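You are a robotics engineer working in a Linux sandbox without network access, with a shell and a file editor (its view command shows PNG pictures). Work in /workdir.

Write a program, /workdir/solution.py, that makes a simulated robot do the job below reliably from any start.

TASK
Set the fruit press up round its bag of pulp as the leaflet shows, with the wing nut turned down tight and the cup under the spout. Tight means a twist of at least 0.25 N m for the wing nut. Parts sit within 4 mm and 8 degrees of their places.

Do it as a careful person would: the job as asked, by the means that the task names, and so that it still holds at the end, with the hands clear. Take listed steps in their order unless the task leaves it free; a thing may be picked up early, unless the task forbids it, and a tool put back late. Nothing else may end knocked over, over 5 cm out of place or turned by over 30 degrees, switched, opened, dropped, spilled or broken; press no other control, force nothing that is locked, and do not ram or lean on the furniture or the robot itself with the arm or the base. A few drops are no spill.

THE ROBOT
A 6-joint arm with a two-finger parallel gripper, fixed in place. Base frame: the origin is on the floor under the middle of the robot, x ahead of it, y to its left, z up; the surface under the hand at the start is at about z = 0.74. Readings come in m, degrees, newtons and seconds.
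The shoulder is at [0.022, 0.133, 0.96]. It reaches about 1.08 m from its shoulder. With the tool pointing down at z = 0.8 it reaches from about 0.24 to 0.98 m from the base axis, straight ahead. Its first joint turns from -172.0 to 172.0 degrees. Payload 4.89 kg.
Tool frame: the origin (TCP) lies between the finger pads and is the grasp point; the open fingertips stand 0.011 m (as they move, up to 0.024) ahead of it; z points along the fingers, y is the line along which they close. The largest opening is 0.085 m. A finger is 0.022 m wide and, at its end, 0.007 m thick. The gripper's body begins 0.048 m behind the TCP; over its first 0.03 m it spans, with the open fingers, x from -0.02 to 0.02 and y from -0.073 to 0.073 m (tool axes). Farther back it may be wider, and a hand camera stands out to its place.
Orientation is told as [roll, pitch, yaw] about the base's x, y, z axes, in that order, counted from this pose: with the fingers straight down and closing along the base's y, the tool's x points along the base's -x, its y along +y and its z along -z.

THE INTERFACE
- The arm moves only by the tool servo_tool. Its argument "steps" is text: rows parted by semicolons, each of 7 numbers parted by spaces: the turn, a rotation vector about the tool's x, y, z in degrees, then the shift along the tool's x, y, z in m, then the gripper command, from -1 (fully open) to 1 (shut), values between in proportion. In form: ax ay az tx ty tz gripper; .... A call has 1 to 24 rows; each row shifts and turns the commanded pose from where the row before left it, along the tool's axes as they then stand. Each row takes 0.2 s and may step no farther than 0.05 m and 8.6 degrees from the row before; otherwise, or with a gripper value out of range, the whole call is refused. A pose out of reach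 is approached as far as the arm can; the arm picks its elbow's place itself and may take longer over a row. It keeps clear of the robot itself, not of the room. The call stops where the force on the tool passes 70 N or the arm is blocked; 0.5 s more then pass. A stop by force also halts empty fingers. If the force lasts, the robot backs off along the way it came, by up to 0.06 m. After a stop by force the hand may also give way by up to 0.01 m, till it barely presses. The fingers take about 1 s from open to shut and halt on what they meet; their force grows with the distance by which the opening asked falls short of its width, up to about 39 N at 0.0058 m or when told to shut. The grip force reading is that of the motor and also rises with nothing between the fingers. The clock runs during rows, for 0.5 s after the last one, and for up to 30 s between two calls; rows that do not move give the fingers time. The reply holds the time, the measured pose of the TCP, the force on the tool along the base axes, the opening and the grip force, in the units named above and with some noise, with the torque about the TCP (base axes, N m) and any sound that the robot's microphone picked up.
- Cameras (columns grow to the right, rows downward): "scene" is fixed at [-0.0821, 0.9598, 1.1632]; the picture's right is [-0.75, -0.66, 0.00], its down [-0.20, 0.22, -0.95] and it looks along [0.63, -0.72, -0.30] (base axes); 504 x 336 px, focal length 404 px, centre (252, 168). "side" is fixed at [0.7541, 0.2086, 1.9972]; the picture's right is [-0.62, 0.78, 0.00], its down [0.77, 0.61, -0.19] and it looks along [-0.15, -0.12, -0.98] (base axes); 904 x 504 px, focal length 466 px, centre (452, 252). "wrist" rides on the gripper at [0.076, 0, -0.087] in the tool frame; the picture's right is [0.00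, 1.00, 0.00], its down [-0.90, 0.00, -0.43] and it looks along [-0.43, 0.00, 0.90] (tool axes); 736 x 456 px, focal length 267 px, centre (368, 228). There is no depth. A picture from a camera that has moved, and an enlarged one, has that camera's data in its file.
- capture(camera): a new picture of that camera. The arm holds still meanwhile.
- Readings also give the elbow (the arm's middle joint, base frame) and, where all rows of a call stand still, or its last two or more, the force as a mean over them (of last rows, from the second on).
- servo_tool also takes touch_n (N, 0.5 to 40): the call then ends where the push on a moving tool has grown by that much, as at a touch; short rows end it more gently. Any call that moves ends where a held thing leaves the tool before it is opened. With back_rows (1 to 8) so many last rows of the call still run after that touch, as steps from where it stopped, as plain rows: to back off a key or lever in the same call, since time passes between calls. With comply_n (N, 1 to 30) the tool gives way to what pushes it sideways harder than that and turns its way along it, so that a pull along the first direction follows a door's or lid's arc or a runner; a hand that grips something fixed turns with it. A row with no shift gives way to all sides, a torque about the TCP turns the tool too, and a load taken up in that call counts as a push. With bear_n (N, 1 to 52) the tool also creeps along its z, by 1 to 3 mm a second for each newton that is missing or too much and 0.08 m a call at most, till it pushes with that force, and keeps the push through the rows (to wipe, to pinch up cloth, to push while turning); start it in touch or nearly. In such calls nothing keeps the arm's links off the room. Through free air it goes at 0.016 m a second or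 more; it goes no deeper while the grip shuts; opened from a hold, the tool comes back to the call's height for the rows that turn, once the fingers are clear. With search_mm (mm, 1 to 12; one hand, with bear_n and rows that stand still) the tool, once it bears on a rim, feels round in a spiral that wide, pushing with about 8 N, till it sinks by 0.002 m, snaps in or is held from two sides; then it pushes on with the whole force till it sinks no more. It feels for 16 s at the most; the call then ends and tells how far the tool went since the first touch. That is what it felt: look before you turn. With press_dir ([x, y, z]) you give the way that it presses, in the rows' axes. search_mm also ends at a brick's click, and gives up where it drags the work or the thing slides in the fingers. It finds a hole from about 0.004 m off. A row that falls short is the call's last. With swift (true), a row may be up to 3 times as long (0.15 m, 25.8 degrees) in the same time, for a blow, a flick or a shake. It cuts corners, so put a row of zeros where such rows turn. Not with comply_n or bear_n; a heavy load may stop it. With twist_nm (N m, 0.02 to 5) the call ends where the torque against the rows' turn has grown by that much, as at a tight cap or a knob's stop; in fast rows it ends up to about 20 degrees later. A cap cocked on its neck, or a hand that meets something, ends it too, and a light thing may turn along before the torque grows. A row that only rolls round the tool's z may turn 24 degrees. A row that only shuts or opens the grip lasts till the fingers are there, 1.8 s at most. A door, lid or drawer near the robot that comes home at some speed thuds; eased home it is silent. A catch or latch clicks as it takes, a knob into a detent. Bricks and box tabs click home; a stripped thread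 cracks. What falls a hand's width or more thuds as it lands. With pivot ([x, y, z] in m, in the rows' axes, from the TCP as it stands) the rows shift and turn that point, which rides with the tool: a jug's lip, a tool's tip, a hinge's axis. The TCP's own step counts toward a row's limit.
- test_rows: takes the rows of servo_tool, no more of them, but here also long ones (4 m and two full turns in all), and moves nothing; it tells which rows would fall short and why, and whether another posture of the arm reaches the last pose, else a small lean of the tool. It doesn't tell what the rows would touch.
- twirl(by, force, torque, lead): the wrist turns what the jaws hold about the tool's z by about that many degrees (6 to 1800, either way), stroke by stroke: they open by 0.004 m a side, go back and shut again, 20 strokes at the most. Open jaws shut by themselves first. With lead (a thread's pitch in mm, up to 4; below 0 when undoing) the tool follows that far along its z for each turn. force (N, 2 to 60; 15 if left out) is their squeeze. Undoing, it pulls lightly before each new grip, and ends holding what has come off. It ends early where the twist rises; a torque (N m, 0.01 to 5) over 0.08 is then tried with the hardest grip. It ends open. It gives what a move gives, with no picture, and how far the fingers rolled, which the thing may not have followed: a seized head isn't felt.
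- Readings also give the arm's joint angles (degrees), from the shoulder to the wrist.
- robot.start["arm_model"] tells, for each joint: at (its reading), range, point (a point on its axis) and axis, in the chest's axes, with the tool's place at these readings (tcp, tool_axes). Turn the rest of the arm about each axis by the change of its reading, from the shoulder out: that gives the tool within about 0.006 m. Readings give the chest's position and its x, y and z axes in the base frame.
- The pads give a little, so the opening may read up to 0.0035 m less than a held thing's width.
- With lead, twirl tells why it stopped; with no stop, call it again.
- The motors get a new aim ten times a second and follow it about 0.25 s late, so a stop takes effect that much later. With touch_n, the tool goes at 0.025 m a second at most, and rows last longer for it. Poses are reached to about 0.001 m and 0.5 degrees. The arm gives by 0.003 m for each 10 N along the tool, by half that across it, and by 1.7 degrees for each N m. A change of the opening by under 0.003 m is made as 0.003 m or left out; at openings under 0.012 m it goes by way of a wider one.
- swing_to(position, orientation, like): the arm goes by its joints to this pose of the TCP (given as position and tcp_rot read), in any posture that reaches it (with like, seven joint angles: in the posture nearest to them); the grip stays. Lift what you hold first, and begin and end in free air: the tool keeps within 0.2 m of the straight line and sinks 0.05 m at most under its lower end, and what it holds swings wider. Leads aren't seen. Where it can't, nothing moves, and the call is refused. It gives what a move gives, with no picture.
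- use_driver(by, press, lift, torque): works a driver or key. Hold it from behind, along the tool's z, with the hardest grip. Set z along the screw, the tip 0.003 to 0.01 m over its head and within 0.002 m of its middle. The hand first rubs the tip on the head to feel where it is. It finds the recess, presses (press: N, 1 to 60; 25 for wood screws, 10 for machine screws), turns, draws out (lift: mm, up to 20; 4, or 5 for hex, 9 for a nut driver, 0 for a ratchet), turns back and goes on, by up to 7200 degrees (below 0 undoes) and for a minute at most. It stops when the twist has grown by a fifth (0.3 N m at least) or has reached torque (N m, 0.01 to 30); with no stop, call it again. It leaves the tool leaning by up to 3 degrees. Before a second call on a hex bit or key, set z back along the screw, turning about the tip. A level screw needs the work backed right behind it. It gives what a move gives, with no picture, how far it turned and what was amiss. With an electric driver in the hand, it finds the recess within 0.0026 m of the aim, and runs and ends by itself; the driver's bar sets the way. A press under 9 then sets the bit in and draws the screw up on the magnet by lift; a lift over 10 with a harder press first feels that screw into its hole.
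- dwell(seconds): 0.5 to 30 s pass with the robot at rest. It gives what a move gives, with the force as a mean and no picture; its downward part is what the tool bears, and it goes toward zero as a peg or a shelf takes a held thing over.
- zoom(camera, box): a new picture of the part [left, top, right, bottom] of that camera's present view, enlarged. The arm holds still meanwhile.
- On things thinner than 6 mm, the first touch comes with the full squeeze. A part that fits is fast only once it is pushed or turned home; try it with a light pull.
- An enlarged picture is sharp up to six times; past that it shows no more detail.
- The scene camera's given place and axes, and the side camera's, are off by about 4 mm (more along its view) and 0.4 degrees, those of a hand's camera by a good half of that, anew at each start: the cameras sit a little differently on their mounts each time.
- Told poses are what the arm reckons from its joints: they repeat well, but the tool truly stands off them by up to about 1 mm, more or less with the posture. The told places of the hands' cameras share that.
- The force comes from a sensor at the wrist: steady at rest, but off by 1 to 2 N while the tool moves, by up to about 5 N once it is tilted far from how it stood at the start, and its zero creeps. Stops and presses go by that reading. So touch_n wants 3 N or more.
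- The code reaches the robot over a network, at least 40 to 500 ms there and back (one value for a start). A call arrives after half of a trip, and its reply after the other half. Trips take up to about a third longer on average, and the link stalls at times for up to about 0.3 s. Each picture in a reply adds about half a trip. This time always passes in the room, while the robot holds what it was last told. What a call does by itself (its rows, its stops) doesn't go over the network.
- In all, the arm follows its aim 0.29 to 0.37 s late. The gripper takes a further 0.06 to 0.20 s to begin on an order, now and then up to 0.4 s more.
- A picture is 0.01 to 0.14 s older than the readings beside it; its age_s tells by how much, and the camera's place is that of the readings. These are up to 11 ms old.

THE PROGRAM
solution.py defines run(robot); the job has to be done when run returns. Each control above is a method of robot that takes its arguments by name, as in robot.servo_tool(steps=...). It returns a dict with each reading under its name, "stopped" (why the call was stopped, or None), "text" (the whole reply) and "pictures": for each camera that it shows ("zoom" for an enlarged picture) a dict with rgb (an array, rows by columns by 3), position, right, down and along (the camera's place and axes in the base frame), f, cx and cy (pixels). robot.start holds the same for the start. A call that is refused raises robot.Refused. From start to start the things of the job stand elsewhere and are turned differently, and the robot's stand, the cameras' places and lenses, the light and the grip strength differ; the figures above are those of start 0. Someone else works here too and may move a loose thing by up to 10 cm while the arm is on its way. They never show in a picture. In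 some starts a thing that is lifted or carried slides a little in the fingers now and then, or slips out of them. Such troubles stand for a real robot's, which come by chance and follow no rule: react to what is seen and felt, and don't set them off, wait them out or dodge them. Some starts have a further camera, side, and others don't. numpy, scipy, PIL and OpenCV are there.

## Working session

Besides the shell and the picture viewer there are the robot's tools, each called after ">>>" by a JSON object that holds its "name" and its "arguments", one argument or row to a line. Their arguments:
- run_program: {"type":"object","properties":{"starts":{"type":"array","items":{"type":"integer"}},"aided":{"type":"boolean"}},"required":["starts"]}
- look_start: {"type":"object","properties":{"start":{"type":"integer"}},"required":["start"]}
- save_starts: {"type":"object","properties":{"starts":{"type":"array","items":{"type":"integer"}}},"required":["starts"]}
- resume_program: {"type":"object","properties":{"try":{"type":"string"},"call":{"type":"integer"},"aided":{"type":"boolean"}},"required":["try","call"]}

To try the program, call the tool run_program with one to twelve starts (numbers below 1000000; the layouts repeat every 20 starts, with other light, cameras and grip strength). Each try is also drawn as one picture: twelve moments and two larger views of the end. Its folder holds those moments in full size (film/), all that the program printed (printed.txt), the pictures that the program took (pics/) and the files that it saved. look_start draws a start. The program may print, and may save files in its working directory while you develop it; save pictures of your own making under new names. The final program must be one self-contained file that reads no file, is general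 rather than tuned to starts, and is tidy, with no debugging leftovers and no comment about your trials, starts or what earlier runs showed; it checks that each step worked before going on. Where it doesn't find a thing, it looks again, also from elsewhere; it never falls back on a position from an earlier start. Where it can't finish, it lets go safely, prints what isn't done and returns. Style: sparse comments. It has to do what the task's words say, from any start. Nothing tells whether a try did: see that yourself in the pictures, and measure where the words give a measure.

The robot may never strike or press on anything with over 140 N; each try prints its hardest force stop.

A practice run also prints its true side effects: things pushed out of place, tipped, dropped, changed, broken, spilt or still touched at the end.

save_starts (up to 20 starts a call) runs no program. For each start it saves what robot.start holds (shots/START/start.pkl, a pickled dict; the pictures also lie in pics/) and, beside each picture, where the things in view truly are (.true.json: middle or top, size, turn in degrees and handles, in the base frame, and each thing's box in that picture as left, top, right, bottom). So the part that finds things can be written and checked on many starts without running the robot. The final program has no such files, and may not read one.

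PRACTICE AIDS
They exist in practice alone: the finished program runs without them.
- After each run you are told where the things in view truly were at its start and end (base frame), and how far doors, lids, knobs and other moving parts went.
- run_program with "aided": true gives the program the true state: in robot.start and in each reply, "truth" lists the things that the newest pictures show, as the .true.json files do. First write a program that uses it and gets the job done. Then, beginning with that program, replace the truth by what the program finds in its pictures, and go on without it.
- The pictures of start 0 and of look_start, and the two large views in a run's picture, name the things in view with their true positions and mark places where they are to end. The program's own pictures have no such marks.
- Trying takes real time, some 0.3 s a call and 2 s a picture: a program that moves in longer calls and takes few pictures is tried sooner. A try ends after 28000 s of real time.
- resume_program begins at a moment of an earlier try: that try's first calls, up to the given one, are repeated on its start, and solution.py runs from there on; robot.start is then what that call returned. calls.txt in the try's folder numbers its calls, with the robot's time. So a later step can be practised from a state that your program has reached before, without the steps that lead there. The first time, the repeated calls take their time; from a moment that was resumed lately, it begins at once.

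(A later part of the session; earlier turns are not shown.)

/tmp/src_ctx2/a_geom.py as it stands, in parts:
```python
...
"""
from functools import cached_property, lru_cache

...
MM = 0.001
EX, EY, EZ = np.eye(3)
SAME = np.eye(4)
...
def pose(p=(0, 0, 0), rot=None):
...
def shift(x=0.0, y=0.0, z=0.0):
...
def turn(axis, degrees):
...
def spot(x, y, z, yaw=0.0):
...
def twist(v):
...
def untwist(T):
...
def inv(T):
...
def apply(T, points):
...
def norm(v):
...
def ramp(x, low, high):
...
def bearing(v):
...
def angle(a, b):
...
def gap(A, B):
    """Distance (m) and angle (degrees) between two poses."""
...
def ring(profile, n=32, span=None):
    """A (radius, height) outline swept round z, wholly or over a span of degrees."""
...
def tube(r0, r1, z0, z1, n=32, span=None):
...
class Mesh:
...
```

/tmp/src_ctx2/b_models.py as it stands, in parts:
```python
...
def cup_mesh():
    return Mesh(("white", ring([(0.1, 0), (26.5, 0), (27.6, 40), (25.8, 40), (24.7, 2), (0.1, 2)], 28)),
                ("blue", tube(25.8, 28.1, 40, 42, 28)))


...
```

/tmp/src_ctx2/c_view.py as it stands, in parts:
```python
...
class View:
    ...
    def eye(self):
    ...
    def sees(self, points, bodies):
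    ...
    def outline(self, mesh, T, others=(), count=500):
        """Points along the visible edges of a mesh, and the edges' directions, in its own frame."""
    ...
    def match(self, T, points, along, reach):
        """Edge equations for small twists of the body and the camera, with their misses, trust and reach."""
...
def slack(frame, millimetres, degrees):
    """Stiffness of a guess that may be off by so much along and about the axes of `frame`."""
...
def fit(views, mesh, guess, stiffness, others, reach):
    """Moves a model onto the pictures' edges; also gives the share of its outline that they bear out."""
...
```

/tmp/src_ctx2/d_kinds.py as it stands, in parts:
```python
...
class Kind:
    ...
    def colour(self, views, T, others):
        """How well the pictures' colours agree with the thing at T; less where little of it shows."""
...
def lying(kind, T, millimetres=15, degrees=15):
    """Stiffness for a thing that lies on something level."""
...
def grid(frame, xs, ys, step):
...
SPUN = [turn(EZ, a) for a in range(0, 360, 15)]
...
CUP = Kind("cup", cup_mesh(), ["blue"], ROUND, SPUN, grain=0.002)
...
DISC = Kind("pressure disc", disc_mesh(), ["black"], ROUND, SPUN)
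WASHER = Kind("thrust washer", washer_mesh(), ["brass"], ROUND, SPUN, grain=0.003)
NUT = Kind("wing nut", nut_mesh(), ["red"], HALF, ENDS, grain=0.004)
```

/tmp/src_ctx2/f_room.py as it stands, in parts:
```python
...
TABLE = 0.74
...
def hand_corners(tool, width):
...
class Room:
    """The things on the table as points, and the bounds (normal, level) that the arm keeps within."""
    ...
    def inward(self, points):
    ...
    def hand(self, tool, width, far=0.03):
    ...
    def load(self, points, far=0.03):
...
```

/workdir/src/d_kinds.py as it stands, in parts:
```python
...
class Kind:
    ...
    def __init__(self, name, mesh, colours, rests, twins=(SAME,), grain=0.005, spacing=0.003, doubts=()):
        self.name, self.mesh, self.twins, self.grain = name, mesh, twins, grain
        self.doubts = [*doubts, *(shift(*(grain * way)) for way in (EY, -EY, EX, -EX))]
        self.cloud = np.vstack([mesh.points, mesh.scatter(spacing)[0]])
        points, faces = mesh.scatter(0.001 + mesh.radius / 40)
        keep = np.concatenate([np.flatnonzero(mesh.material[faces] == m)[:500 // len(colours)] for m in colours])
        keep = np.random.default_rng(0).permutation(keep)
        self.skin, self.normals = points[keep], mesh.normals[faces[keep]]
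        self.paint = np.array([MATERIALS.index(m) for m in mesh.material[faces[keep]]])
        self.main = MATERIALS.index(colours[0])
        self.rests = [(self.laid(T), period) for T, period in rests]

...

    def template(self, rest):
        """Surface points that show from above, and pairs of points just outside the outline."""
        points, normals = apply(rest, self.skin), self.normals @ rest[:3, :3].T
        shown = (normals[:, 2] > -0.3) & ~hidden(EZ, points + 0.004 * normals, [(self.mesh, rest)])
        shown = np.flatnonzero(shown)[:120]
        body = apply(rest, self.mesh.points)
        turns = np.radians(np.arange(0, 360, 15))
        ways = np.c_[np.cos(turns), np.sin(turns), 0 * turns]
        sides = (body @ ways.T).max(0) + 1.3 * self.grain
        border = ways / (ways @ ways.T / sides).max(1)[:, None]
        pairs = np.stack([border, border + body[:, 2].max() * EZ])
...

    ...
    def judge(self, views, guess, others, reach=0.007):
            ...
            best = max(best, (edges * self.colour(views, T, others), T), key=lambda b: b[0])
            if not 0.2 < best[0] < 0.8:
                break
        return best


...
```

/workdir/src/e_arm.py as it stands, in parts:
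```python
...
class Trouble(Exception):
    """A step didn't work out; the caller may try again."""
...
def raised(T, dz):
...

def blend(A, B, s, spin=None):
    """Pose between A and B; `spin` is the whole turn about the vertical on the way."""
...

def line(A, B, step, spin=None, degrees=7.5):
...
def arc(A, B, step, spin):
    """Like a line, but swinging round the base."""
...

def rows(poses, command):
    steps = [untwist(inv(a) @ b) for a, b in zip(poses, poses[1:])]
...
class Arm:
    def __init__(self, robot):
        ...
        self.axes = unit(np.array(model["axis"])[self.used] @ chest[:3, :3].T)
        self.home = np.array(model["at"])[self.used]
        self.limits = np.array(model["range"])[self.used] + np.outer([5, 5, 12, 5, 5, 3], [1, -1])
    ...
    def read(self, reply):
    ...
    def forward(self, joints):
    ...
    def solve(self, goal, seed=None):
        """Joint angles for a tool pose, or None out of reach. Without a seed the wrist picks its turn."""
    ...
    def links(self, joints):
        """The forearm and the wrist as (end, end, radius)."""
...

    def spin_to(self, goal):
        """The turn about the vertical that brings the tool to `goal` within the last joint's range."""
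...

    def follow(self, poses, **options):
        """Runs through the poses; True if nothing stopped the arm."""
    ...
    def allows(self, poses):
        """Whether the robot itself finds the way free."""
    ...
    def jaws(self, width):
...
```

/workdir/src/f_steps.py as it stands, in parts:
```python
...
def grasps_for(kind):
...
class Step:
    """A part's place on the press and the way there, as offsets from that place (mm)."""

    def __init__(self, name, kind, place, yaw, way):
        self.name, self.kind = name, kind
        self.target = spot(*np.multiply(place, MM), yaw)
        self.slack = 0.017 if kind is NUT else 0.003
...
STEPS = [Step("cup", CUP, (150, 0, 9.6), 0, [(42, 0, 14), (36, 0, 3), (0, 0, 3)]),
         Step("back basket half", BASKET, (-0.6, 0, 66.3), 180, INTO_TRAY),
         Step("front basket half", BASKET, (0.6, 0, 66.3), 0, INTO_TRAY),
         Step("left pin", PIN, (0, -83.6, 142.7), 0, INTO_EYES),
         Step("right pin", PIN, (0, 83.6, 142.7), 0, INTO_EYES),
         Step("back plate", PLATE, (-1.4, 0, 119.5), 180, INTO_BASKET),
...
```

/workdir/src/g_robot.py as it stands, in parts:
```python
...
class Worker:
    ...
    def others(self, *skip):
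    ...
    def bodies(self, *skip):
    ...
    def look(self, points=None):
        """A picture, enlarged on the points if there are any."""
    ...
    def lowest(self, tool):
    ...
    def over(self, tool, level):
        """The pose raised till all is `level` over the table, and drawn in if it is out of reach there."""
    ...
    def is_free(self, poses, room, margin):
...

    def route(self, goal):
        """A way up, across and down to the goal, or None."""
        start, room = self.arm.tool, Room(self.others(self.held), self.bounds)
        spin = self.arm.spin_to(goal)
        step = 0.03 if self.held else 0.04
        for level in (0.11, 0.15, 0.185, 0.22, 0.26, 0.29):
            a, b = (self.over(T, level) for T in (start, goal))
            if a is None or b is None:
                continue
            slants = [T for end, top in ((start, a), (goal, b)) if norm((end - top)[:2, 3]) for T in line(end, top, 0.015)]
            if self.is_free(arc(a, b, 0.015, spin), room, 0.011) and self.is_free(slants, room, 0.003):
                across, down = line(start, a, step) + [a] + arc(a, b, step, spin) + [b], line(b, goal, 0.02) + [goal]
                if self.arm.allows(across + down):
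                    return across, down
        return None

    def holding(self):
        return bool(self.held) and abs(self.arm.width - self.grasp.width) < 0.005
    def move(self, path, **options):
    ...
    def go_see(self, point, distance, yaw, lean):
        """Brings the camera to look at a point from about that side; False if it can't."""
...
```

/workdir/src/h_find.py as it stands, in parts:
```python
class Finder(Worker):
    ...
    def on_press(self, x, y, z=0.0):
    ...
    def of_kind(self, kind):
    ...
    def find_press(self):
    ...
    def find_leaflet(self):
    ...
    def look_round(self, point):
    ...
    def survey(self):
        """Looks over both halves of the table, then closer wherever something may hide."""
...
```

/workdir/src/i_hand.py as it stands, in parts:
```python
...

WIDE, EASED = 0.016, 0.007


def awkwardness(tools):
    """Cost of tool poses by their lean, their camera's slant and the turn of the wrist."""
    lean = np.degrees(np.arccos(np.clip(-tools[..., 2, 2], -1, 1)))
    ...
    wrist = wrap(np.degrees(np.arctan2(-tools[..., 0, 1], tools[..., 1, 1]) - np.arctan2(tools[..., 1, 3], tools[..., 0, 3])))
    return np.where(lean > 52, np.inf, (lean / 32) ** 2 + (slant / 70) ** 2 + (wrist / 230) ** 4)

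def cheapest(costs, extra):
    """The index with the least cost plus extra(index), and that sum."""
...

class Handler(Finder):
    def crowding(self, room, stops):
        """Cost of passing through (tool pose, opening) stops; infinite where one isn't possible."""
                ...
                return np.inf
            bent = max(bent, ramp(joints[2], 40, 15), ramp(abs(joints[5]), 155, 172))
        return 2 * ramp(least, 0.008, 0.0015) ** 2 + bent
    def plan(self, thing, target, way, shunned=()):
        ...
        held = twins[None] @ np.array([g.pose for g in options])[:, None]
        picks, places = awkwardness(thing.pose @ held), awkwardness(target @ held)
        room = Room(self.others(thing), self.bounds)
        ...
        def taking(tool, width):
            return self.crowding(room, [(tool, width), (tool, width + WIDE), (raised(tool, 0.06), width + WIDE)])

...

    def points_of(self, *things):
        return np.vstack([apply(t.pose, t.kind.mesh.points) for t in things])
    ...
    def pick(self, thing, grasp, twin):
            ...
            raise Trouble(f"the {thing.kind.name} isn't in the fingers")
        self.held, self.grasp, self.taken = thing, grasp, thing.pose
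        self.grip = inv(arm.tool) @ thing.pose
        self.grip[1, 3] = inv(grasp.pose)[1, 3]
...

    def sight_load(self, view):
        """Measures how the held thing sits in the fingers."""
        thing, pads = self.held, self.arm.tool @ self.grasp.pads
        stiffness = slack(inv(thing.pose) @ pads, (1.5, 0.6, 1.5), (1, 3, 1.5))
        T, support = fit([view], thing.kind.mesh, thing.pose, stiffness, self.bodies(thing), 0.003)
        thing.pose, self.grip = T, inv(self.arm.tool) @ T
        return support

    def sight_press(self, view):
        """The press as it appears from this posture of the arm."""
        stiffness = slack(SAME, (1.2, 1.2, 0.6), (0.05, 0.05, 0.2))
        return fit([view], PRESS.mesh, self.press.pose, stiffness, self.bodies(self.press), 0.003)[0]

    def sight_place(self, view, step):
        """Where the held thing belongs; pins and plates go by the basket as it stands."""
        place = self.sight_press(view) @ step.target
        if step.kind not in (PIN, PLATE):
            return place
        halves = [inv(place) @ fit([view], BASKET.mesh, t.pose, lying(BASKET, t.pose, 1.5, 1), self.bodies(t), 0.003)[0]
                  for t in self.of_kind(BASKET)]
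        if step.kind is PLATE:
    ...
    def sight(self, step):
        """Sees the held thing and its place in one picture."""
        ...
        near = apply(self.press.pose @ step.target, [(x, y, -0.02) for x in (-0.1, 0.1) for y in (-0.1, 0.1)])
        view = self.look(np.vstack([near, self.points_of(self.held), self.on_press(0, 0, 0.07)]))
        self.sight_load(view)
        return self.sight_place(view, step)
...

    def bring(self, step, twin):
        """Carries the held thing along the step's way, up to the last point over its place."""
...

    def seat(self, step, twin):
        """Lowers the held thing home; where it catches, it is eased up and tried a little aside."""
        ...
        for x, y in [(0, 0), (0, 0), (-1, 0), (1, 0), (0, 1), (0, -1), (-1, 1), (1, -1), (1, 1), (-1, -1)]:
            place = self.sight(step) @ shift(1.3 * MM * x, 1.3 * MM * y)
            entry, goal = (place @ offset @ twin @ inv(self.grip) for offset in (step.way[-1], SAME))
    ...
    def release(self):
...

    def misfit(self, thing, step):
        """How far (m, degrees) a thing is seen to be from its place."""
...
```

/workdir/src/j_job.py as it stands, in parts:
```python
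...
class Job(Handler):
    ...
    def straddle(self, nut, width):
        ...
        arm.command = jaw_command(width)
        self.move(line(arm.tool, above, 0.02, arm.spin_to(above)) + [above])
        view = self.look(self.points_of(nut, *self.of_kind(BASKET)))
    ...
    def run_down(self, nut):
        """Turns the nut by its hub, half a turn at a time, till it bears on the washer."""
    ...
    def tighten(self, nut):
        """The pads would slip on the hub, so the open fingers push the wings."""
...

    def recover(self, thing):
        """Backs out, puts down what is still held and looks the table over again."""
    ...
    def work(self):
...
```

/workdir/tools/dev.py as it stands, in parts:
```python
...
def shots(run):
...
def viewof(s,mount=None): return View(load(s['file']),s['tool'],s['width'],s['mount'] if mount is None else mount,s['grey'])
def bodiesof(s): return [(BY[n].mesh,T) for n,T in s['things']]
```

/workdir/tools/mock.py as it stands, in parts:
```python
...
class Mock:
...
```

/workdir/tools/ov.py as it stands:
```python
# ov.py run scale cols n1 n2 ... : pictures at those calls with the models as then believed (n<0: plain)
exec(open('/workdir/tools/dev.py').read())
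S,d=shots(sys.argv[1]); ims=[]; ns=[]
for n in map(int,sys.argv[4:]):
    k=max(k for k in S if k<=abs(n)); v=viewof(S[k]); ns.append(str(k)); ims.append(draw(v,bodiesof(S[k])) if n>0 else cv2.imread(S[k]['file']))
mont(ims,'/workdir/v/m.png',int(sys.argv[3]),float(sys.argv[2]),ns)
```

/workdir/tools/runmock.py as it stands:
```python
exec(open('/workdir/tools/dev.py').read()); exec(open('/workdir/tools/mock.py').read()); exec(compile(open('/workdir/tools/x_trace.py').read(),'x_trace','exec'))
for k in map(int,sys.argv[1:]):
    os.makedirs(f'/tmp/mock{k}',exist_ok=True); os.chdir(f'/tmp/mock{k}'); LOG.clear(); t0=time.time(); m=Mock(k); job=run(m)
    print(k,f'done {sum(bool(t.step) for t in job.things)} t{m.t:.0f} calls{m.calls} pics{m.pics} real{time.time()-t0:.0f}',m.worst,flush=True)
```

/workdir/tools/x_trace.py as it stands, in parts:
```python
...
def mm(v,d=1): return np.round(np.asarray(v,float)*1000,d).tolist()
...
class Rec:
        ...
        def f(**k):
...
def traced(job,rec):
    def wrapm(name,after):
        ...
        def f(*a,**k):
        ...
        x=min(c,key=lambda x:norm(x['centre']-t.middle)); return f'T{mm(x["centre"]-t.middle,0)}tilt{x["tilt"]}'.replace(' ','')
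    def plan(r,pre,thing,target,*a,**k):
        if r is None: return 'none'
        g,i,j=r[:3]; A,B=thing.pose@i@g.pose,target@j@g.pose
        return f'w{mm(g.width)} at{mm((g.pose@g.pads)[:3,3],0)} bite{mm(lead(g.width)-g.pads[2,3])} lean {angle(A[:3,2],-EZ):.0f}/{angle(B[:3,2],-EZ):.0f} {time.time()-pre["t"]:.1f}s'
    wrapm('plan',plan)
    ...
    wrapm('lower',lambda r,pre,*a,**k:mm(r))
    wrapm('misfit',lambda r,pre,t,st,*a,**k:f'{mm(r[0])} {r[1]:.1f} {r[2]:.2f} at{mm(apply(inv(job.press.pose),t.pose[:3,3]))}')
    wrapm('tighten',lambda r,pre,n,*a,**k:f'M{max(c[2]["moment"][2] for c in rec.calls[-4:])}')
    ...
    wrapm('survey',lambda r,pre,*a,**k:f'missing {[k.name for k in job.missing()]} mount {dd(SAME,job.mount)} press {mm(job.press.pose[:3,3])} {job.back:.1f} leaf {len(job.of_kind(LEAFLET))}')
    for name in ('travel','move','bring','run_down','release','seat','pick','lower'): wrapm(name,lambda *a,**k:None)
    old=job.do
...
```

```bash
cd /workdir && python3 - <<'E'
def sub(f,a,b,n=1):
    s=open(f).read(); assert a in s,(f,a); open(f,'w').write(s.replace(a,b,n))
sub('src/i_hand.py','''def awkwardness(tools):
    """Cost of tool poses by their lean, their camera's slant and the turn of the wrist."""''','''def awkwardness(tools, shoulder):
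    """Cost of tool poses by their lean, their camera's slant, the turn of the wrist and the stretch of the arm."""
    stretch = norm(tools[..., :3, 3] - 0.26 * tools[..., :3, 2] + 0.1 * EZ - shoulder)''')
sub('src/i_hand.py','''    return np.where(lean > 52, np.inf, (lean / 32) ** 2 + (slant / 70) ** 2 + (wrist / 230) ** 4)''','''    cost = (lean / 32) ** 2 + (slant / 70) ** 2 + (wrist / 230) ** 4 + 2 * ramp(stretch, 0.85, 0.92) ** 2
    return np.where((lean > 52) | (stretch > 0.92), np.inf, cost)''')
sub('src/i_hand.py','awkwardness(thing.pose @ held), awkwardness(target @ held)','(awkwardness(T @ held, self.arm.shoulder) for T in (thing.pose, target))')
sub('src/i_hand.py','''            return self.crowding(room, [(tool, width), (tool, width + WIDE), (raised(tool, 0.06), width + WIDE)])''','''            return self.crowding(room, [(tool, width)] + [(raised(tool, dz), width + WIDE) for dz in (0, 0.05, 0.12)])''')
sub('src/i_hand.py','bent = max(bent, ramp(joints[2], 40, 15), ramp(abs(joints[5]), 155, 172))','bent = max(bent, ramp(abs(joints[5]), 155, 172))')
sub('src/e_arm.py','''        self.home = np''','''        self.shoulder = self.pivots[0]
        self.home = np''')
E
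python3 tools/build.py tools/x_trace.py; (python3 tools/runmock.py 12 1 2 3 4 6 7 8 10 > /tmp/m0.txt 2>&1 &  python3 tools/runmock.py 11 13 14 15 16 17 18 19 > /tmp/m1.txt 2>&1; wait); cat /tmp/m0.txt /tmp/m1.txt | grep -v "troubles: 0"
```

```text
EXC n do
    raise Trouble(f"the {step.name} isn't in place")
Trouble: the pressure disc isn't in place

troubles: 4
12 done 11 t348 calls158 pics59 real50 (np.float64(0.0017), 'half moon plate', 94)
1 done 14 t562 calls256 pics76 real56 (np.float64(-0.0035), 'wing nut', 249)
2 done 14 t558 calls256 pics77 real55 (np.float64(-0.0035), 'wing nut', 252)
troubles: 1
3 done 14 t549 calls255 pics76 real60 (np.float64(-0.0035), 'wing nut', 248)
4 done 14 t536 calls250 pics75 real54 (np.float64(-0.0035), 'wing nut', 246)
6 done 14 t548 calls252 pics75 real54 (np.float64(-0.0035), 'wing nut', 248)
7 done 14 t545 calls254 pics75 real56 (np.float64(-0.0035), 'wing nut', 250)
8 done 14 t538 calls251 pics75 real32 (np.float64(-0.0035), 'wing nut', 244)
10 done 14 t554 calls255 pics76 real34 (np.float64(-0.0035), 'wing nut', 251)
11 done 14 t549 calls255 pics75 real61 (np.float64(-0.0035), 'wing nut', 251)
EXC o
    raise Trouble(f"the {step.name} isn't in place")
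Trouble: the left lower block isn't in place

13 done 7 t243 calls107 pics43 real65 (np.float64(0.0017), 'half moon plate', 94)
troubles: 1
14 done 14 t556 calls259 pics76 real57 (np.float64(-0.0035), 'wing nut', 252)
EXC o
    raise Trouble(f"the {step.name} isn't in place")
Trouble: the back basket half isn't in place

troubles: 4
15 done 1 t166 calls71 pics23 real19 (0.002, 'press', 1)
16 done 14 t540 calls251 pics75 real54 (np.float64(-0.0035), 'wing nut', 244)
17 done 14 t544 calls254 pics76 real54 (np.float64(-0.0035), 'wing nut', 247)
EXC o
    raise Trouble(f"the {step.name} isn't in place")
Trouble: the back basket half isn't in place

troubles: 4
18 done 1 t173 calls72 pics23 real22 (0.002, 'press', 1)
19 done 14 t537 calls252 pics76 real52 (np.float64(-0.0035), 'wing nut', 248)
```

```bash
cd /workdir && for k in 12 3 13 14 15 18; do echo "#$k"; grep -B3 -A1 -m1 -e ' ! ' -e 'plan none' /tmp/mock$k/log.txt | cut -c1-150; done
```

```text
#12
  231 misfit 0.2 0.3 0.70 at[24.5, 0.0, 185.0]
== 231 pressure disc
  231 plan w34.0 at[-6.0, 0.0, 12.0] bite0.0 lean 25/25 0.4s
  ! 231 travel Trouble there is no free way
  236 review gone [] new [] missing []
#3
  64 misfit 0.1 0.1 0.96 at[-0.6, -0.1, 66.4]
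== 64 front basket half
  64 plan w10.1 at[66.0, 24.0, 78.0] bite11.0 lean 20/20 0.1s
  ! 64 travel Trouble there is no free way
  69 review gone [] new [] missing []
#13
    153 t223 {'touch_n': 4} STOP  z 157.9 F [0, 0, 0] M [0, 0, 0.0] w 15.0
  156 misfit 0.1 0.1 0.53 at[1.4, -0.0, 119.5]
== 156 left lower block
  156 plan none
  161 review gone [] new [] missing []
#14
  66 misfit 4.4 0.1 0.87 at[-0.6, 0.0, 61.9]
== 66 front basket half
  66 plan w10.1 at[70.0, 0.0, 78.0] bite11.0 lean 20/20 0.0s
  ! 66 travel Trouble there is no free way
  71 review gone [] new [] missing []
#15
  47 plan w10.1 at[70.0, 0.0, 78.0] bite11.0 lean 20/20 0.0s
  51 recheck True [0.0,-0.1,0.0][0.0,-0.0,0.0]
  54 pick w11.1 F[0, 0, 0]
  ! 54 travel Trouble there is no free way
    59 t82 {'touch_n': 4} STOP  z 90.9 F [0, 0, 0] M [0, 0, 0.0] w 11.1
#18
  48 plan w10.1 at[70.0, 0.0, 78.0] bite7.0 lean 20/20 0.1s
  52 recheck True [-0.1,-0.2,0.0][-0.0,0.0,-19.7]
  55 pick w11.1 F[0, 0, 0]
  ! 55 travel Trouble there is no free way
    60 t88 {'touch_n': 4} STOP  z 94.6 F [0, 0, 0] M [0, 0, 0.0] w 11.1
```

```bash
cd /workdir && cat > tools/why.py <<'E'
# why.py K : mock run that explains the first failed route
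exec(open('/workdir/tools/dev.py').read()); exec(open('/workdir/tools/mock.py').read())
class Done(BaseException): pass
def why(s,poses,room,margin):
    j=None
    for i,T in enumerate(poses):
        j0=j; j=s.arm.solve(T,j)
        if j is None: return f'{i}/{len(poses)} ik from {None if j0 is None else np.round(j0).tolist()}'
        if room.links(s.arm.links(j))<.005: return f'{i}/{len(poses)} links'
        if room.hand(T,s.arm.width)<margin: return f'{i}/{len(poses)} hand {room.hand(T,s.arm.width):.4f} in {room.inward(hand_corners(T,s.arm.width)):.3f}'
        if s.held and room.load(apply(T@s.grip,s.held.kind.cloud[::3]))<margin: return f'{i}/{len(poses)} load {room.load(apply(T@s.grip,s.held.kind.cloud[::3])):.4f}'
    return 'ok'
for k in map(int,sys.argv[1:]):
    job=Job(Mock(k)); old=job.travel
    def travel(goal,route=None):
        if route is None and job.route(goal) is None:
            s=job; room=Room(s.others(s.held),s.bounds); spin=s.arm.spin_to(goal); print(k,'spin',round(spin),np.round(s.arm.joints).tolist(),np.round(s.arm.solve(goal)).tolist())
            for level in (0.11,0.185,0.26):
                a,b=(s.over(T,level) for T in (s.arm.tool,goal))
                if a is None or b is None: print(level,'over',a is None,b is None); continue
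                print(level,why(s,arc(a,b,.015,spin),room,.011),'|',why(s,line(s.arm.tool,a,.015),room,.003),'|',why(s,line(goal,b,.015),room,.003))
            raise Done
        return old(goal,route)
    job.travel=travel
    try: job.work()
    except Done: pass
E
(python3 tools/why.py 3 14 15 18 > /tmp/m0.txt 2>&1 &  python3 tools/why.py 12 > /tmp/m1.txt 2>&1; wait); cat /tmp/m0.txt /tmp/m1.txt
```

```text
3 spin 237 [-16.0, 45.0, 55.0, 94.0, 71.0, 73.0] [13.0, 49.0, 65.0, 129.0, 104.0, -136.0]
0.11 9/32 ik from [-6.0, 65.0, 17.0, 63.0, 84.0, 16.0] | ok | ok
0.185 8/32 ik from [-7.0, 63.0, 17.0, 62.0, 82.0, 22.0] | ok | ok
0.26 5/32 ik from [-11.0, 58.0, 18.0, 60.0, 77.0, 40.0] | ok | ok
14 spin 263 [-8.0, 38.0, 69.0, 103.0, 70.0, 81.0] [18.0, 54.0, 56.0, 129.0, 98.0, -156.0]
0.11 12/36 ik from [3.0, 65.0, 18.0, 63.0, 88.0, 5.0] | ok | ok
0.185 11/36 ik from [2.0, 63.0, 17.0, 61.0, 86.0, 11.0] | ok | ok
0.26 8/36 ik from [-1.0, 58.0, 17.0, 58.0, 80.0, 29.0] | ok | ok
15 spin -179 [-43.0, 52.0, 57.0, 108.0, 110.0, -86.0] [-71.0, 46.0, 51.0, 88.0, 72.0, 62.0]
0.11 9/24 load 0.0098 | ok | ok
0.185 5/24 ik from [-47.0, 59.0, 18.0, 65.0, 106.0, -52.0] | ok | ok
0.26 1/24 ik from [-43.0, 53.0, 21.0, 70.0, 110.0, -79.0] | ok | ok
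18 spin -202 [53.0, 52.0, 59.0, 116.0, 109.0, -105.0] [43.0, 35.0, 72.0, 106.0, 70.0, 87.0]
0.11 15/27 load 0.0058 | ok | ok
0.185 6/27 ik from [53.0, 59.0, 19.0, 67.0, 107.0, -58.0] | ok | ok
0.26 2/27 ik from [53.0, 53.0, 22.0, 74.0, 110.0, -88.0] | ok | ok
12 spin -226 [3.0, 32.0, 72.0, 102.0, 100.0, -86.0] [21.0, 72.0, 35.0, 130.0, 81.0, 160.0]
0.11 12/31 ik from [9.0, 64.0, 17.0, 65.0, 88.0, 6.0] | ok | ok
0.185 11/31 ik from [9.0, 62.0, 16.0, 63.0, 90.0, -1.0] | ok | ok
0.26 9/31 ik from [8.0, 55.0, 23.0, 64.0, 94.0, -15.0] | ok | ok
```

```bash
cd /workdir && python3 - <<'E'
import re
def sub(f,a,b,n=1):
    s=open(f).read(); assert a in s,(f,a); open(f,'w').write(s.replace(a,b,n))
s=open('src/e_arm.py').read()
i,j=s.index('def blend('),s.index('def rows(')
s=s[:i]+'''def line(A, B, step):
    """Poses from A (left out) to B, no farther apart than a row may go."""
    way = untwist(inv(A) @ B)
    n = int(np.ceil(max(norm(way[:3]) / step, np.degrees(norm(way[3:])) / 7.5, 1)))
    return [A @ twist(way * k / n) for k in range(1, n + 1)]


def through(poses, step):
    return [T for A, B in zip(poses, poses[1:]) for T in line(A, B, step)]


'''+s[j:]
i,j=s.index('    def spin_to('),s.index('    def follow(')
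s=s[:i]+'''    def swing(self, A, B):
        """Poses from A to B as the joints would go, the wrist unwinding as needed; none if out of reach."""
        a, b = self.solve(A, self.joints), self.solve(B)
        if a is None or b is None:
            return []
        count = 2 + int(norm((b - a) / (1, 1.4, 2, 3, 3, 3.5)))
        return [self.forward(q)[0] for q in np.linspace(a, b, count)]

'''+s[j:]
open('src/e_arm.py','w').write(s)
s=open('src/g_robot.py').read()
i,j=s.index('    def route('),s.index('    def holding(')
s=s[:i]+'''    def route(self, goal):
        """A way up and across, and a way down to the goal; None if there is none."""
        start, room = self.arm.tool, Room(self.others(self.held), self.bounds)
        for level in (0.11, 0.15, 0.185, 0.22, 0.26, 0.29):
            a, b = (self.over(T, level) for T in (start, goal))
            if a is None or b is None:
                continue
            swing = [raised(T, max(0, TABLE + level - self.lowest(T))) for T in self.arm.swing(a, b)]
            slants = [line(end, top, 0.015) for end, top in ((start, a), (goal, b)) if norm((end - top)[:2, 3])]
            if swing and self.is_free(swing, room, 0.012) and all(self.is_free(s, room, 0.003) for s in slants):
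                across = through([start, a, a, *swing[2:-1:2], b, b], 0.035)
                down = through([b, goal, goal], 0.02)
                if self.arm.allows(across + down):
                    return across, down
        return None

'''+s[j:]
open('src/g_robot.py','w').write(s)
sub('src/j_job.py','self.move(line(arm.tool, above, 0.02, arm.spin_to(above)) + [above])','self.move(through([arm.tool, *arm.swing(arm.tool, above)[2::2], above, above], 0.02))')
sub('tools/why.py',"spin=s.arm.spin_to(goal); print(k,'spin',round(spin),","print(k,")
sub('tools/why.py',"arc(a,b,.015,spin)","[raised(T, max(0, TABLE + level - s.lowest(T))) for T in s.arm.swing(a,b)]")
E
cat > /tmp/d13.py <<'E'
exec(open('/workdir/tools/dev.py').read())
r=pickle.load(open('/tmp/mock13/rec.pkl','rb')); P=r['things'][0][1]
for n,T in r['things']:
    if 'block' in n or 'holder' in n or 'leaf' in n or 'wash' in n or 'nut' in n or 'disc' in n: print(n,np.round(apply(inv(P),T[:3,3])*1000),round(bearing((inv(P)@T)[:3,0])),np.round(T[:2,3],3))
E
python3 /tmp/d13.py; (python3 tools/runmock.py 12 3 14 > /tmp/m0.txt 2>&1 &  python3 tools/runmock.py 15 18 > /tmp/m1.txt 2>&1; wait); cat /tmp/m0.txt /tmp/m1.txt | grep -v "troubles: 0"
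```

```text
leaflet [-235.  363.   -5.] -10 [ 0.36  -0.866]
pin holder [189. 225.   0.] -96 [ 0.156 -0.47 ]
press block [-55. 417.   0.] -109 [ 0.194 -0.778]
press block [ -7. 131.  -0.] 1 [ 0.361 -0.541]
press block [178. 465.  -0.] 35 [-0.005 -0.649]
press block [ 66. 481.  -0.] 27 [ 0.063 -0.739]
thrust washer [115. 372.   0.] -136 [ 0.105 -0.626]
wing nut [ 165. -238.   -0.] -66 [ 0.498 -0.157]
pressure disc [  20. -457.   -0.] -137 [ 0.755 -0.103]
12 done 14 t615 calls267 pics75 real67 (np.float64(-0.0035), 'wing nut', 263)
3 done 14 t611 calls266 pics75 real58 (np.float64(-0.0035), 'wing nut', 259)
14 done 14 t622 calls267 pics75 real41 (np.float64(-0.0035), 'wing nut', 260)
15 done 14 t619 calls271 pics75 real64 (np.float64(-0.0035), 'wing nut', 264)
18 done 14 t612 calls269 pics75 real56 (np.float64(-0.0035), 'wing nut', 262)
```

```bash
cd /workdir && cat tools/dev.py | cut -c1-220; python3 tools/ov.py 011_start0 0.87 2 33 -33 44 49
```

```text
import sys,pickle,json,glob,time,os
sys.path.insert(0,'/workdir/tools')
for f in sorted(glob.glob('/workdir/src/*.py')): exec(compile(open(f).read(),f,'exec'))
from tri import load
from mont import mont
np.set_printoptions(precision=4,suppress=True,linewidth=160)
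KINDS={'basket half':BASKET,'locking pin':PIN,'half moon plate':PLATE,'press block':BLOCK,'pressure disc':DISC,'thrust washer':WASHER,'enamel cup':CUP,'wing nut':NUT,'pin holder':HOLDER}
def truepose(t):
    k=KINDS[t['name']]; x,y,z=t['centre']; z0=t['foot_top_z'][0]
    if k is BASKET: return k,spot(x,y,z0,t['yaw']+90)@shift(-0.0385)
    if k is PLATE: return k,spot(x,y,z0,t['yaw']+90)@shift(-0.031)
    if k is PIN: return k,spot(x,y,z0+0.019,t['yaw']+90)
    return k,spot(x,y,z0,t['yaw'])
def draw(v,bodies,s=1,others=True):
    im=cv2.resize(np.clip(v.smooth[:,:,::-1],0,255).astype(np.uint8),None,fx=s,fy=s,interpolation=cv2.INTER_CUBIC)
    for i,(m,T) in enumerate(bodies):
        p,a,r=v.outline(m,T,bodies[:i]+bodies[i+1:] if others else (),count=900)
        for q in (v.project(apply(T,p))+0.5)*s-0.5: cv2.circle(im,(int(q[0]*16),int(q[1]*16)),6,(0,255,0),-1,cv2.LINE_AA,4)
    return im
BY={k.name:k for k in [*KINDS.values(),PRESS,LEAFLET]}
def shots(run):
    d=pickle.load(open(f'/workdir/runs/{run}/rec.pkl','rb')); fs=sorted(f for f in glob.glob(f'/workdir/runs/{run}/pics/*.png') if not os.path.basename(f).startswith('000'))
    out={}
    for s,f in zip(d['shots'],fs): s['file']=f; out[s['n']]=s
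    return out,d
def viewof(s,mount=None): return View(load(s['file']),s['tool'],s['width'],s['mount'] if mount is None else mount,s['grey'])
def bodiesof(s): return [(BY[n].mesh,T) for n,T in s['things']]
```

View /workdir/v/m.png

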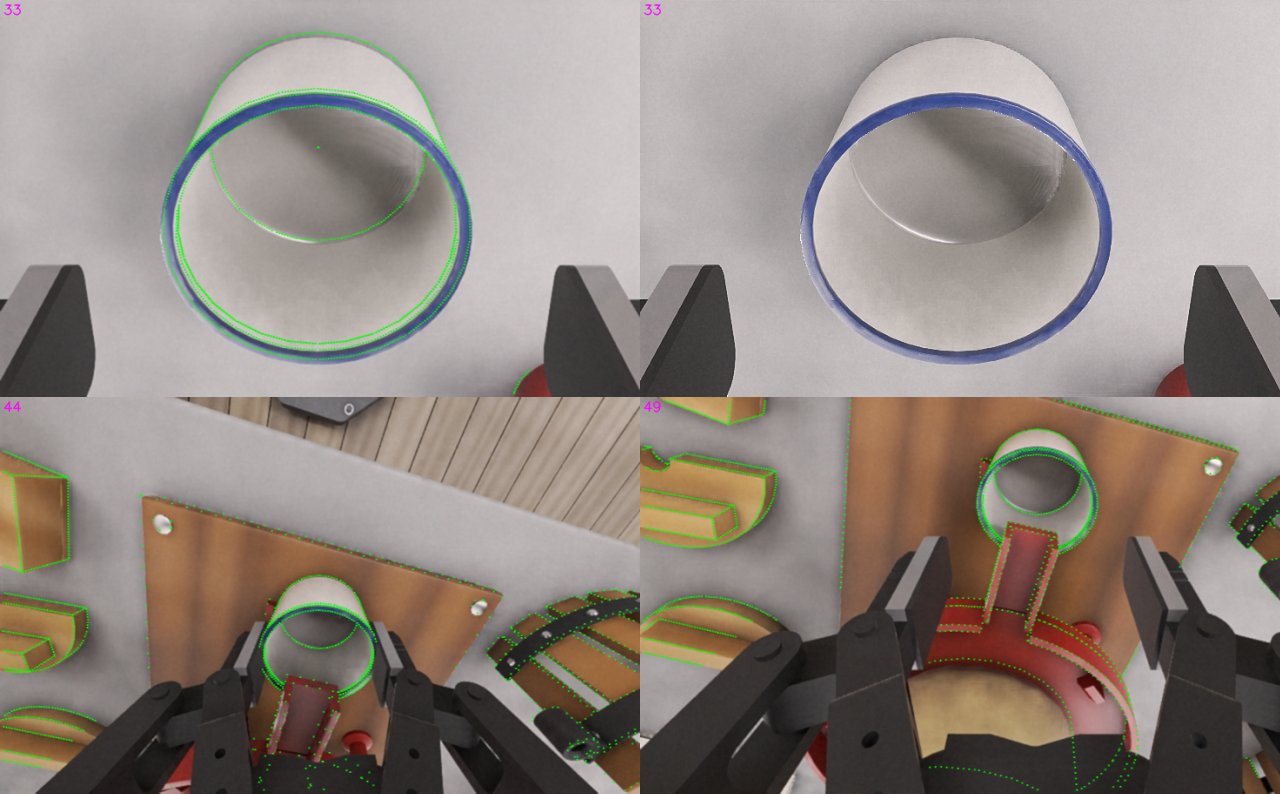

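```bash
cd /workdir && cat > /tmp/cupfit.py <<'E'
exec(open('/workdir/tools/dev.py').read())
from scipy.optimize import minimize
S,d=shots('011_start0')
def mesh(p):
    rb,rt,ri,ro,h,t,fl=p
    return Mesh(("white", ring([(0.1, 0), (rb, 0), (rt, h-t), (ri, h-t), (rb-(rt-ri), fl), (0.1, fl)], 28)),("blue", tube(ri, ro, h-t, h, 28)))
V=[]
for n,z in ((33,.74),(49,.7496)):
    s=S[n]; B=bodiesof(s); i=[k for k,(nm,T) in enumerate(s['things']) if nm=='cup'][0]; T=B[i][1]; V.append((viewof(s),spot(*T[:2,3],z),B[:i]+B[i+1:]))
def cost(p):
    m=mesh(p); c=0
    for (v,T,o),w in zip(V,(1,.4)):
        T,s=fit([v],m,T,lying(CUP,T),o,.002); pts,al,rim=v.outline(m,T,o,300); J,miss,tr,sp=v.match(T,pts,al,.0012)
        c+=w*np.mean(tr*np.minimum(abs(miss)*1000,.8)+(1-tr)*.4)
    return c
p=np.array([25.8,27.5,26.2,28.1,42.6,2,2]); print(cost([26.5,27.6,25.8,28.1,42,2,2]),cost(p))
r=minimize(cost,p,method='Nelder-Mead',options=dict(maxfev=220,initial_simplex=np.vstack([p,p+np.eye(7)*.5]))); print(r.x,r.fun)
m=mesh(r.x)
for v,T,o in V: print(untwist(inv(T)@fit([v],m,T,slack(SAME,(2,2,1),(2,2,4)),o,.003)[0])*1000)
E
python3 /tmp/cupfit.py
```

```text
0.6224960020531674 0.4772617574271565
[26.1472 27.2886 26.3866 28.4196 42.8221  1.6352  2.2283] 0.19611791568161638
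[ 0.2647  0.2843 -0.0171  1.6334  4.9424  0.2722]
[ 0.2197 -0.0524  0.1776  0.6603  0.5165 -3.3852]
```

```bash
cd /workdir && python3 - <<'E'
def sub(f,a,b,n=1):
    s=open(f).read(); assert a in s,(f,a); open(f,'w').write(s.replace(a,b,n))
sub('src/b_models.py','''[(0.1, 0), (26.5, 0), (27.6, 40), (25.8, 40), (24.7, 2), (0.1, 2)], 28)),
                ("blue", tube(25.8, 28.1, 40, 42, 28)))''','''[(0.1, 0), (26.1, 0), (27.3, 41), (26.4, 41), (25.2, 2.2), (0.1, 2.2)], 28)),
                ("blue", tube(26.4, 28.4, 41, 42.7, 28)))''')
sub('src/d_kinds.py','if not 0.2 < best[0] < 0.8:','if not 0.2 < best[0] < self.sure:')
sub('src/d_kinds.py','''        self.cloud = np''','''        self.sure = 0.97 if doubts else 0.8
        self.cloud = np''')
sub('src/f_steps.py','''    """A part's place on the press and the way there, as offsets from that place (mm)."""

    def __init__(self, name, kind, place, yaw, way):
        self.name, self.kind = name, kind
''','''    """A place in the press's frame, the way there as offsets from it (mm), and how the part may lie in it."""

    def __init__(self, name, kind, place, yaw, way, twins=None):
        self.name, self.kind, self.twins = name, kind, np.array(twins or kind.twins)
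''')
s=open('src/i_hand.py').read()
i,j=s.index('class Handler('),s.index('    def points_of(')
s=s[:i]+'''class Planner(Finder):
    """Chooses grasps and spare places."""

    def crowding(self, room, stops, margin=0.0017):
        """Cost of passing through (tool pose, opening) stops; infinite where one isn't possible."""
        least, joints, bent = 0.008, None, 0.0
        for tool, width in stops:
            if hand_corners(tool, width)[:, 2].min() < TABLE + 0.7 * margin or room.hand(tool, width, 0.002) < margin:
                return np.inf
        for tool, _ in (stops[0], stops[-1]):
            joints = self.arm.solve(tool, joints)
            if joints is None or room.links(self.arm.links(joints)) < 0.01:
                return np.inf
            bent = max(bent, ramp(abs(joints[5]), 155, 172))
        for tool, width in stops:
            least = room.hand(raised(tool, 0.006), width, least)
        return 2 * ramp(least, 0.008, 0.0015) ** 2 + bent

    def taking(self, room, tool, width):
        return self.crowding(room, [(tool, width)] + [(raised(tool, dz), width + WIDE) for dz in (0, 0.05, 0.12)])

    def leaving(self, room, step, local, width, margin=0.0017):
        """Crowding on a step's way with the tool at `local` in its place."""
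        target = self.press.pose @ step.target
        stops = [(target @ local, width + EASED), (target @ local, width), (raised(target @ local, 0.025), width + EASED)]
        return self.crowding(room, stops + [(target @ offset @ local, width) for offset in step.way[::-1]], margin)

    def plan(self, thing, step, shunned):
        """The best (grasp, twin to pick it as, twin to place it as), or None."""
        options = [g for g in grasps_for(thing.kind) if g not in shunned]
        tools = np.array([g.pose for g in options])[:, None]
        sources = thing.pose @ np.array(thing.kind.twins)
        picks = awkwardness(sources @ tools, self.arm.shoulder)
        places = awkwardness(self.press.pose @ step.target @ step.twins @ tools, self.arm.shoulder)
        room, chosen = Room(self.others(thing), self.bounds), {}

        def extra(k):
            grasp = options[k]
            if not grasp.fits:
                return np.inf
            j, placing = cheapest(places[k], lambda n: self.leaving(room, step, step.twins[n] @ grasp.pose, grasp.width))
            if j is None:
                return np.inf
            i, picking = cheapest(picks[k], lambda n: self.taking(room, sources[n] @ grasp.pose, grasp.width))
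            if i is not None:
                chosen[k] = (grasp, thing.kind.twins[i], step.twins[j])
            return picking + placing - picks[k].min() - places[k].min()

        k, _ = cheapest(np.array([g.cost for g in options]) + picks.min(1) + places.min(1), extra)
        return chosen.get(k)

    def spare_steps(self, thing, rests):
        """Free spots on the table to lay a thing on, for each of these rests in turn."""
        spots = np.vstack([grid(self.press.pose, (-0.12, 0.16), ys, 0.02) for ys in ((-0.48, -0.2), (0.2, 0.48))])
        taken = np.vstack([apply(t.pose, t.kind.cloud[::4]) for t in self.others(thing)])
        free = cKDTree(taken[:, :2]).query(spots[:, :2])[0] - thing.kind.mesh.radius
        costs = 4 * ramp(free, 0.1, 0) + norm(spots - thing.middle) + 3 * ramp(abs(norm(spots[:, :2]) - 0.6), 0.08, 0.4)
        costs[free < 0.012] = np.inf
        best = []
        while len(best) < 2 and np.isfinite(costs.min()):
            best.append(spots[costs.argmin()])
            costs[norm(spots - best[-1]) < 0.1] = np.inf
        for rest, _ in rests:
            yaws = [SAME] if thing.kind.twins is SPUN and rest[2, 2] > 0.99 else SPUN[::2]
            twins = [yaw @ rest @ twin for yaw in yaws for twin in thing.kind.twins]
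            for p in best:
                yield Step("spare place", None, apply(inv(self.press.pose), p) * (1, 1, 0) / MM, 0, [(0, 0, 25)], twins)

    def choose(self, step, shunned):
        """The next transfer for a step, as (thing, step, plan); by way of a spare place if there is no direct one."""
        target = apply(self.press.pose, step.target[:3, 3])
        loose = sorted((t for t in self.of_kind(step.kind) if not t.step), key=lambda t: norm(t.middle - target))
        loose = [t for t in loose if t.middle[2] > TABLE + 0.06] or loose
        options = [(t, step) for t in loose]
        options += [(t, spare) for t in loose for spare in self.spare_steps(t, t.kind.better_rests(t.pose))]
        for thing, goal in options:
            plan = self.plan(thing, goal, shunned)
            if plan:
                return thing, goal, plan
        raise Trouble(f"no {step.kind.name} is found that can be gripped")


class Handler(Planner):
    """Picks parts up and seats them."""

'''+s[j:]
a=s.index('    def sight_load('); b=s.index('    def sight_press(')
s=s[:a]+'''    def sight_load(self, view):
        """Measures how the held thing sits in the fingers, in which it may have slid or turned."""
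        thing, others = self.held, self.bodies(self.held)
        pads = self.arm.tool @ self.grasp.pads

        def fitted(slide, reach):
            guess = pads @ slide @ inv(pads) @ thing.pose
            stiffness = slack(inv(guess) @ pads, (500 * reach, 0.6, 500 * reach), (1, 1000 * reach, 1.5))
            T, support = fit([view], thing.kind.mesh, guess, stiffness, others, reach)
            return support * thing.kind.colour([view], T, others) ** 0.3, T

        merit, T = fitted(SAME, 0.003)
        if merit < 0.95:
            slid = max((fitted(slide, 0.005) for slide in SLIDES), key=lambda f: f[0])
            if slid[0] > merit + 0.05:
                merit, T = slid
        thing.pose, self.grip = T, inv(self.arm.tool) @ T
        return merit

'''+s[b:]
s=s.replace('WIDE, EASED = 0.016, 0.007\n','''WIDE, EASED = 0.016, 0.007
SLIDES = [shift(x, 0, z) @ turn(EY, a) for x, z in ((0, 0), (0, 0.006), (0.006, 0), (-0.006, 0)) for a in (0, 12, -12)]
''')
s=s.replace('''        self.held, self.grasp, self.taken = thing, grasp, thing.pose
''','''        self.held, self.grasp = thing, grasp
''')
a=s.index('    def bring('); b=s.index('    def seat(')
s=s[:a]+'''    def aim(self, step, twin):
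        """The held thing's place as seen from here, provided that the hand can still put it there."""
        place = self.sight(step)
        room = Room(self.others(self.held), self.bounds)
        if np.isinf(self.leaving(room, step, twin @ inv(self.grip), self.grasp.width, 0.0002)):
            raise Trouble(f"the {self.held.kind.name} has slid too far")
        return place

    def bring(self, step, twin):
        """Carries the held thing along the step's way, up to the last point over its place."""
        self.travel(self.press.pose @ step.target @ step.way[0] @ twin @ inv(self.grip))
        for offset in step.way[1:]:
            self.trail.append(self.arm.tool)
            goal = self.aim(step, twin) @ offset @ twin @ inv(self.grip)
            self.move(line(self.arm.tool, goal, 0.004) + [goal], touch_n=5)

'''+s[b:]
s=s.replace("place = self.sight(step) @ shift(1.3","place = self.aim(step, twin) @ shift(1.3")
s=s.replace('''        place = self.sight_press(view) @ step.target
''','''        if step.kind is None:
            return self.press.pose @ step.target
        place = self.sight_press(view) @ step.target
''')
s=s.replace('''        view = self.look(np.vstack([near, self.points_of(self.held), self.on_press(0, 0, 0.07)]))
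''','''        view = self.look(np.vstack([near, self.points_of(self.held), self.on_press(0, 0, 0.07) if step.kind else near]))
''')
a=s.index('    def misfit(')
s=s[:a]+'''    def put_down(self):
        """Lays the held thing on a spare place, as nearly upright as the grip allows."""
        room, local = Room(self.others(self.held), self.bounds), inv(self.grip)
        for spare in self.spare_steps(self.held, self.held.kind.rests):
            costs = awkwardness(self.press.pose @ spare.target @ spare.twins @ local, self.arm.shoulder)
            k, _ = cheapest(costs, lambda n: self.leaving(room, spare, spare.twins[n] @ local, self.grasp.width, 0.0005))
            if k is not None:
                self.bring(spare, spare.twins[k])
                self.seat(spare, spare.twins[k])
                return self.release()
        raise Trouble(f"there is no place for the {self.held.kind.name}")

    def misfit(self, view, thing, step):
        """How far (m, degrees) a thing is seen to be from its place, and how surely."""
        stiffness = slack(pose(thing.kind.mesh.middle), (2, 2, 1), (2, 2, 4))
        T, support = fit([view], thing.kind.mesh, thing.pose, stiffness, self.bodies(thing), 0.003)
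        if support < 0.75:
            T, support = max((T, support), fit([view], thing.kind.mesh, T, stiffness / 16, self.bodies(thing), 0.007),
                             key=lambda f: f[1])
        press = self.sight_press(view)
        thing.pose = self.press.pose @ inv(press) @ T
        off, middle = inv(press @ step.target) @ T, thing.kind.mesh.middle
        twin = min(thing.kind.twins, key=lambda t: gap(off, t)[1])
        turned = angle(off[:3, 2], EZ) if thing.kind in (CUP, DISC, WASHER, NUT) else gap(off, twin)[1]
        return norm(apply(off, middle) - apply(twin, middle)), turned, support

    def inspect(self, things):
        """Looks at placed things; those out of place count as loose again."""
        view = self.look(np.vstack([self.points_of(*things), self.points_of(self.press)[::40]]))
        for thing in things:
            if view.sees(apply(thing.pose, thing.kind.skin), self.bodies(thing)).mean() > 0.25:
                off, turned, support = self.misfit(view, thing, thing.step)
                if off > 0.0032 or turned > 6 or support < 0.4:
                    thing.step = None
'''
open('src/i_hand.py','w').write(s)
sub('src/d_kinds.py','''    def template(self, rest):''','''    def better_rests(self, T):
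        """The rests that are nearer to upright than a thing at T; upright itself at least."""
        tilts = [min(angle((T @ twin)[2, :3], rest[2, :3]) for twin in self.twins) for rest, _ in self.rests]
        return self.rests[:max(1, np.argmin(tilts))]

    def template(self, rest):''')
s=open('src/j_job.py').read()
a=s.index('    def recover(')
s=s[:a]+'''    def let_go(self):
        """Backs out the way it came and puts down what is still held."""
        arm = self.arm
        for _ in range(3):
            arm.follow([arm.tool] * 3)
            if self.held and not self.holding():
                self.held.pose = self.arm.tool @ self.grip
                self.things.remove(self.held)
                self.held = None
            while self.trail:
                arm.follow(line(arm.tool, self.trail.pop(), 0.005), touch_n=12)
            if not self.held:
                return arm.jaws(max(arm.width + EASED, 0.03))
            with suppress(Trouble):
                return self.put_down()

    def do(self, step, shunned):
        thing, goal, (grasp, taken, twin) = self.choose(step, shunned)
        before = thing.middle
        try:
            self.pick(thing, grasp, taken)
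            self.bring(goal, twin)
            self.seat(goal, twin)
            if goal.kind is NUT:
                self.run_down(thing)
                self.tighten(thing)
            self.release()
        except Trouble:
            self.let_go()
            self.look_round(thing.middle)
            if thing in self.things and norm(thing.middle - before) < 0.005:
                shunned.append(grasp)
            return
        if goal is step:
            thing.step = step
            self.inspect([t for t in self.things if t.step and t.step.target[2, 3] == step.target[2, 3]])

    def undone(self):
        return [step for step in STEPS if all(t.step is not step for t in self.things)]

    def work(self):
        self.find_press()
        self.find_leaflet()
        self.survey()
        tries, shunned = Counter(), []
        while self.undone():
            step = self.undone()[0]
            tries[step] += 1
            if tries[step] > 8:
                raise Trouble(f"the {step.name} doesn't get into its place")
            self.do(step, shunned)
            if not self.undone():
                self.go_see(self.on_press(0.1, 0, 0.05), 0.4, self.back, 20)
                self.inspect(self.of_kind(CUP))


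def run(robot):
    Job(robot).work()
'''
open('src/j_job.py','w').write(s)
sub('src/a_geom.py','from functools','from collections import Counter\nfrom contextlib import suppress\nfrom functools')
s=open('tools/x_trace.py').read()
s=s.replace("def plan(r,pre,thing,target,*a,**k):\n        if r is None: return 'none'","def plan(r,pre,thing,step,*a,**k):\n        target=job.press.pose@step.target\n        if r is None: return f'none {step.name} {time.time()-pre[\"t\"]:.1f}s'")
s=s.replace("return f'w{mm(g.width)} at","return f'{\"SPARE \"*(step.kind is None)}w{mm(g.width)} at")
s=s.replace("wrapm('misfit',lambda r,pre,t,st,*a,**k:f'{mm(r[0])} {r[1]:.1f} {r[2]:.2f} at{mm(apply(inv(job.press.pose),t.pose[:3,3]))}')","wrapm('misfit',lambda r,pre,v,t,st,*a,**k:f'{mm(r[0])} {r[1]:.1f} {r[2]:.2f} at{mm(apply(inv(job.press.pose),t.middle))} {off(t)}')")
s=s.replace("'pick','lower')","'pick','lower','put_down','choose','aim')")
open('tools/x_trace.py','w').write(s)
E
sed -i 's/^        self.fitsx//' src/f_steps.py; grep -n "radius\|middle =" src/a_geom.py; (python3 tools/runmock.py 13 > /tmp/m0.txt 2>&1 &  python3 tools/runmock.py 14 > /tmp/m1.txt 2>&1; wait); cat /tmp/m0.txt /tmp/m1.txt; tools/brief.sh /tmp/mock13/log.txt
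```

```text
116:    """A (radius, height) outline swept round z, wholly or over a span of degrees."""
149:        self.middle = (self.points.min(0) + self.points.max(0)) / 2
150:        self.radius = norm(self.points - self.middle).max()
169:        middle = apply(T, mesh.middle) - eye
170:        near = np.flatnonzero(~out & (norm(np.cross(unit(rays), middle)) < mesh.radius))
EXC step.kind.name} is found that can be gripped")
Trouble: no press block is found that can be gripped

troubles: 1
13 done 10 t360 calls146 pics51 real143 (np.float64(0.0017), 'half moon plate', 103)
troubles: 0
14 done 14 t645 calls278 pics79 real88 (np.float64(-0.0035), 'wing nut', 274)
survey missing [] mount [-0,0,-0.1][0,0,0] press [448, -442.4, 740] -44.6 leaf 1 
29 cup plan w56.2 at[0, 0, 31] bite8 lean 0/0 0.0s 
51 back basket half plan w10.1 at[70, 0, 78] bite11 lean 20/20 0.1s 
69 front basket half plan w10.1 at[70, 0, 78] bite11 lean 20/20 0.0s 
88 left pin plan w6 at[0, 0, 20] bite5 lean 0/0 0.1s 
108 right pin plan w6 at[0, 0, 20] bite5 lean 0/0 0.0s 
127 back plate plan w15 at[31, 15, 19] bite4 lean 20/20 1.4s 
145 front plate plan w15 at[31, -15, 19] bite4 lean 20/20 1.0s 
165 left lower block plan none left lower block 8.8s plan w20 at[-23, 0, 10] bite3 lean 15/15 1.7s 
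185 right lower block plan none right lower block 8.7s plan w20 at[23, 0, 10] bite3 lean 15/15 1.5s 
205 back upper block plan none back upper block 5.1s plan w20 at[30, 0, 10] bite6 lean 10/10 0.6s 
225 front upper block plan none front upper block 5.7s plan none spare place 22.2s plan none spare place 23.1s ! 225 choose Trouble no press block is found that can be gripped
```

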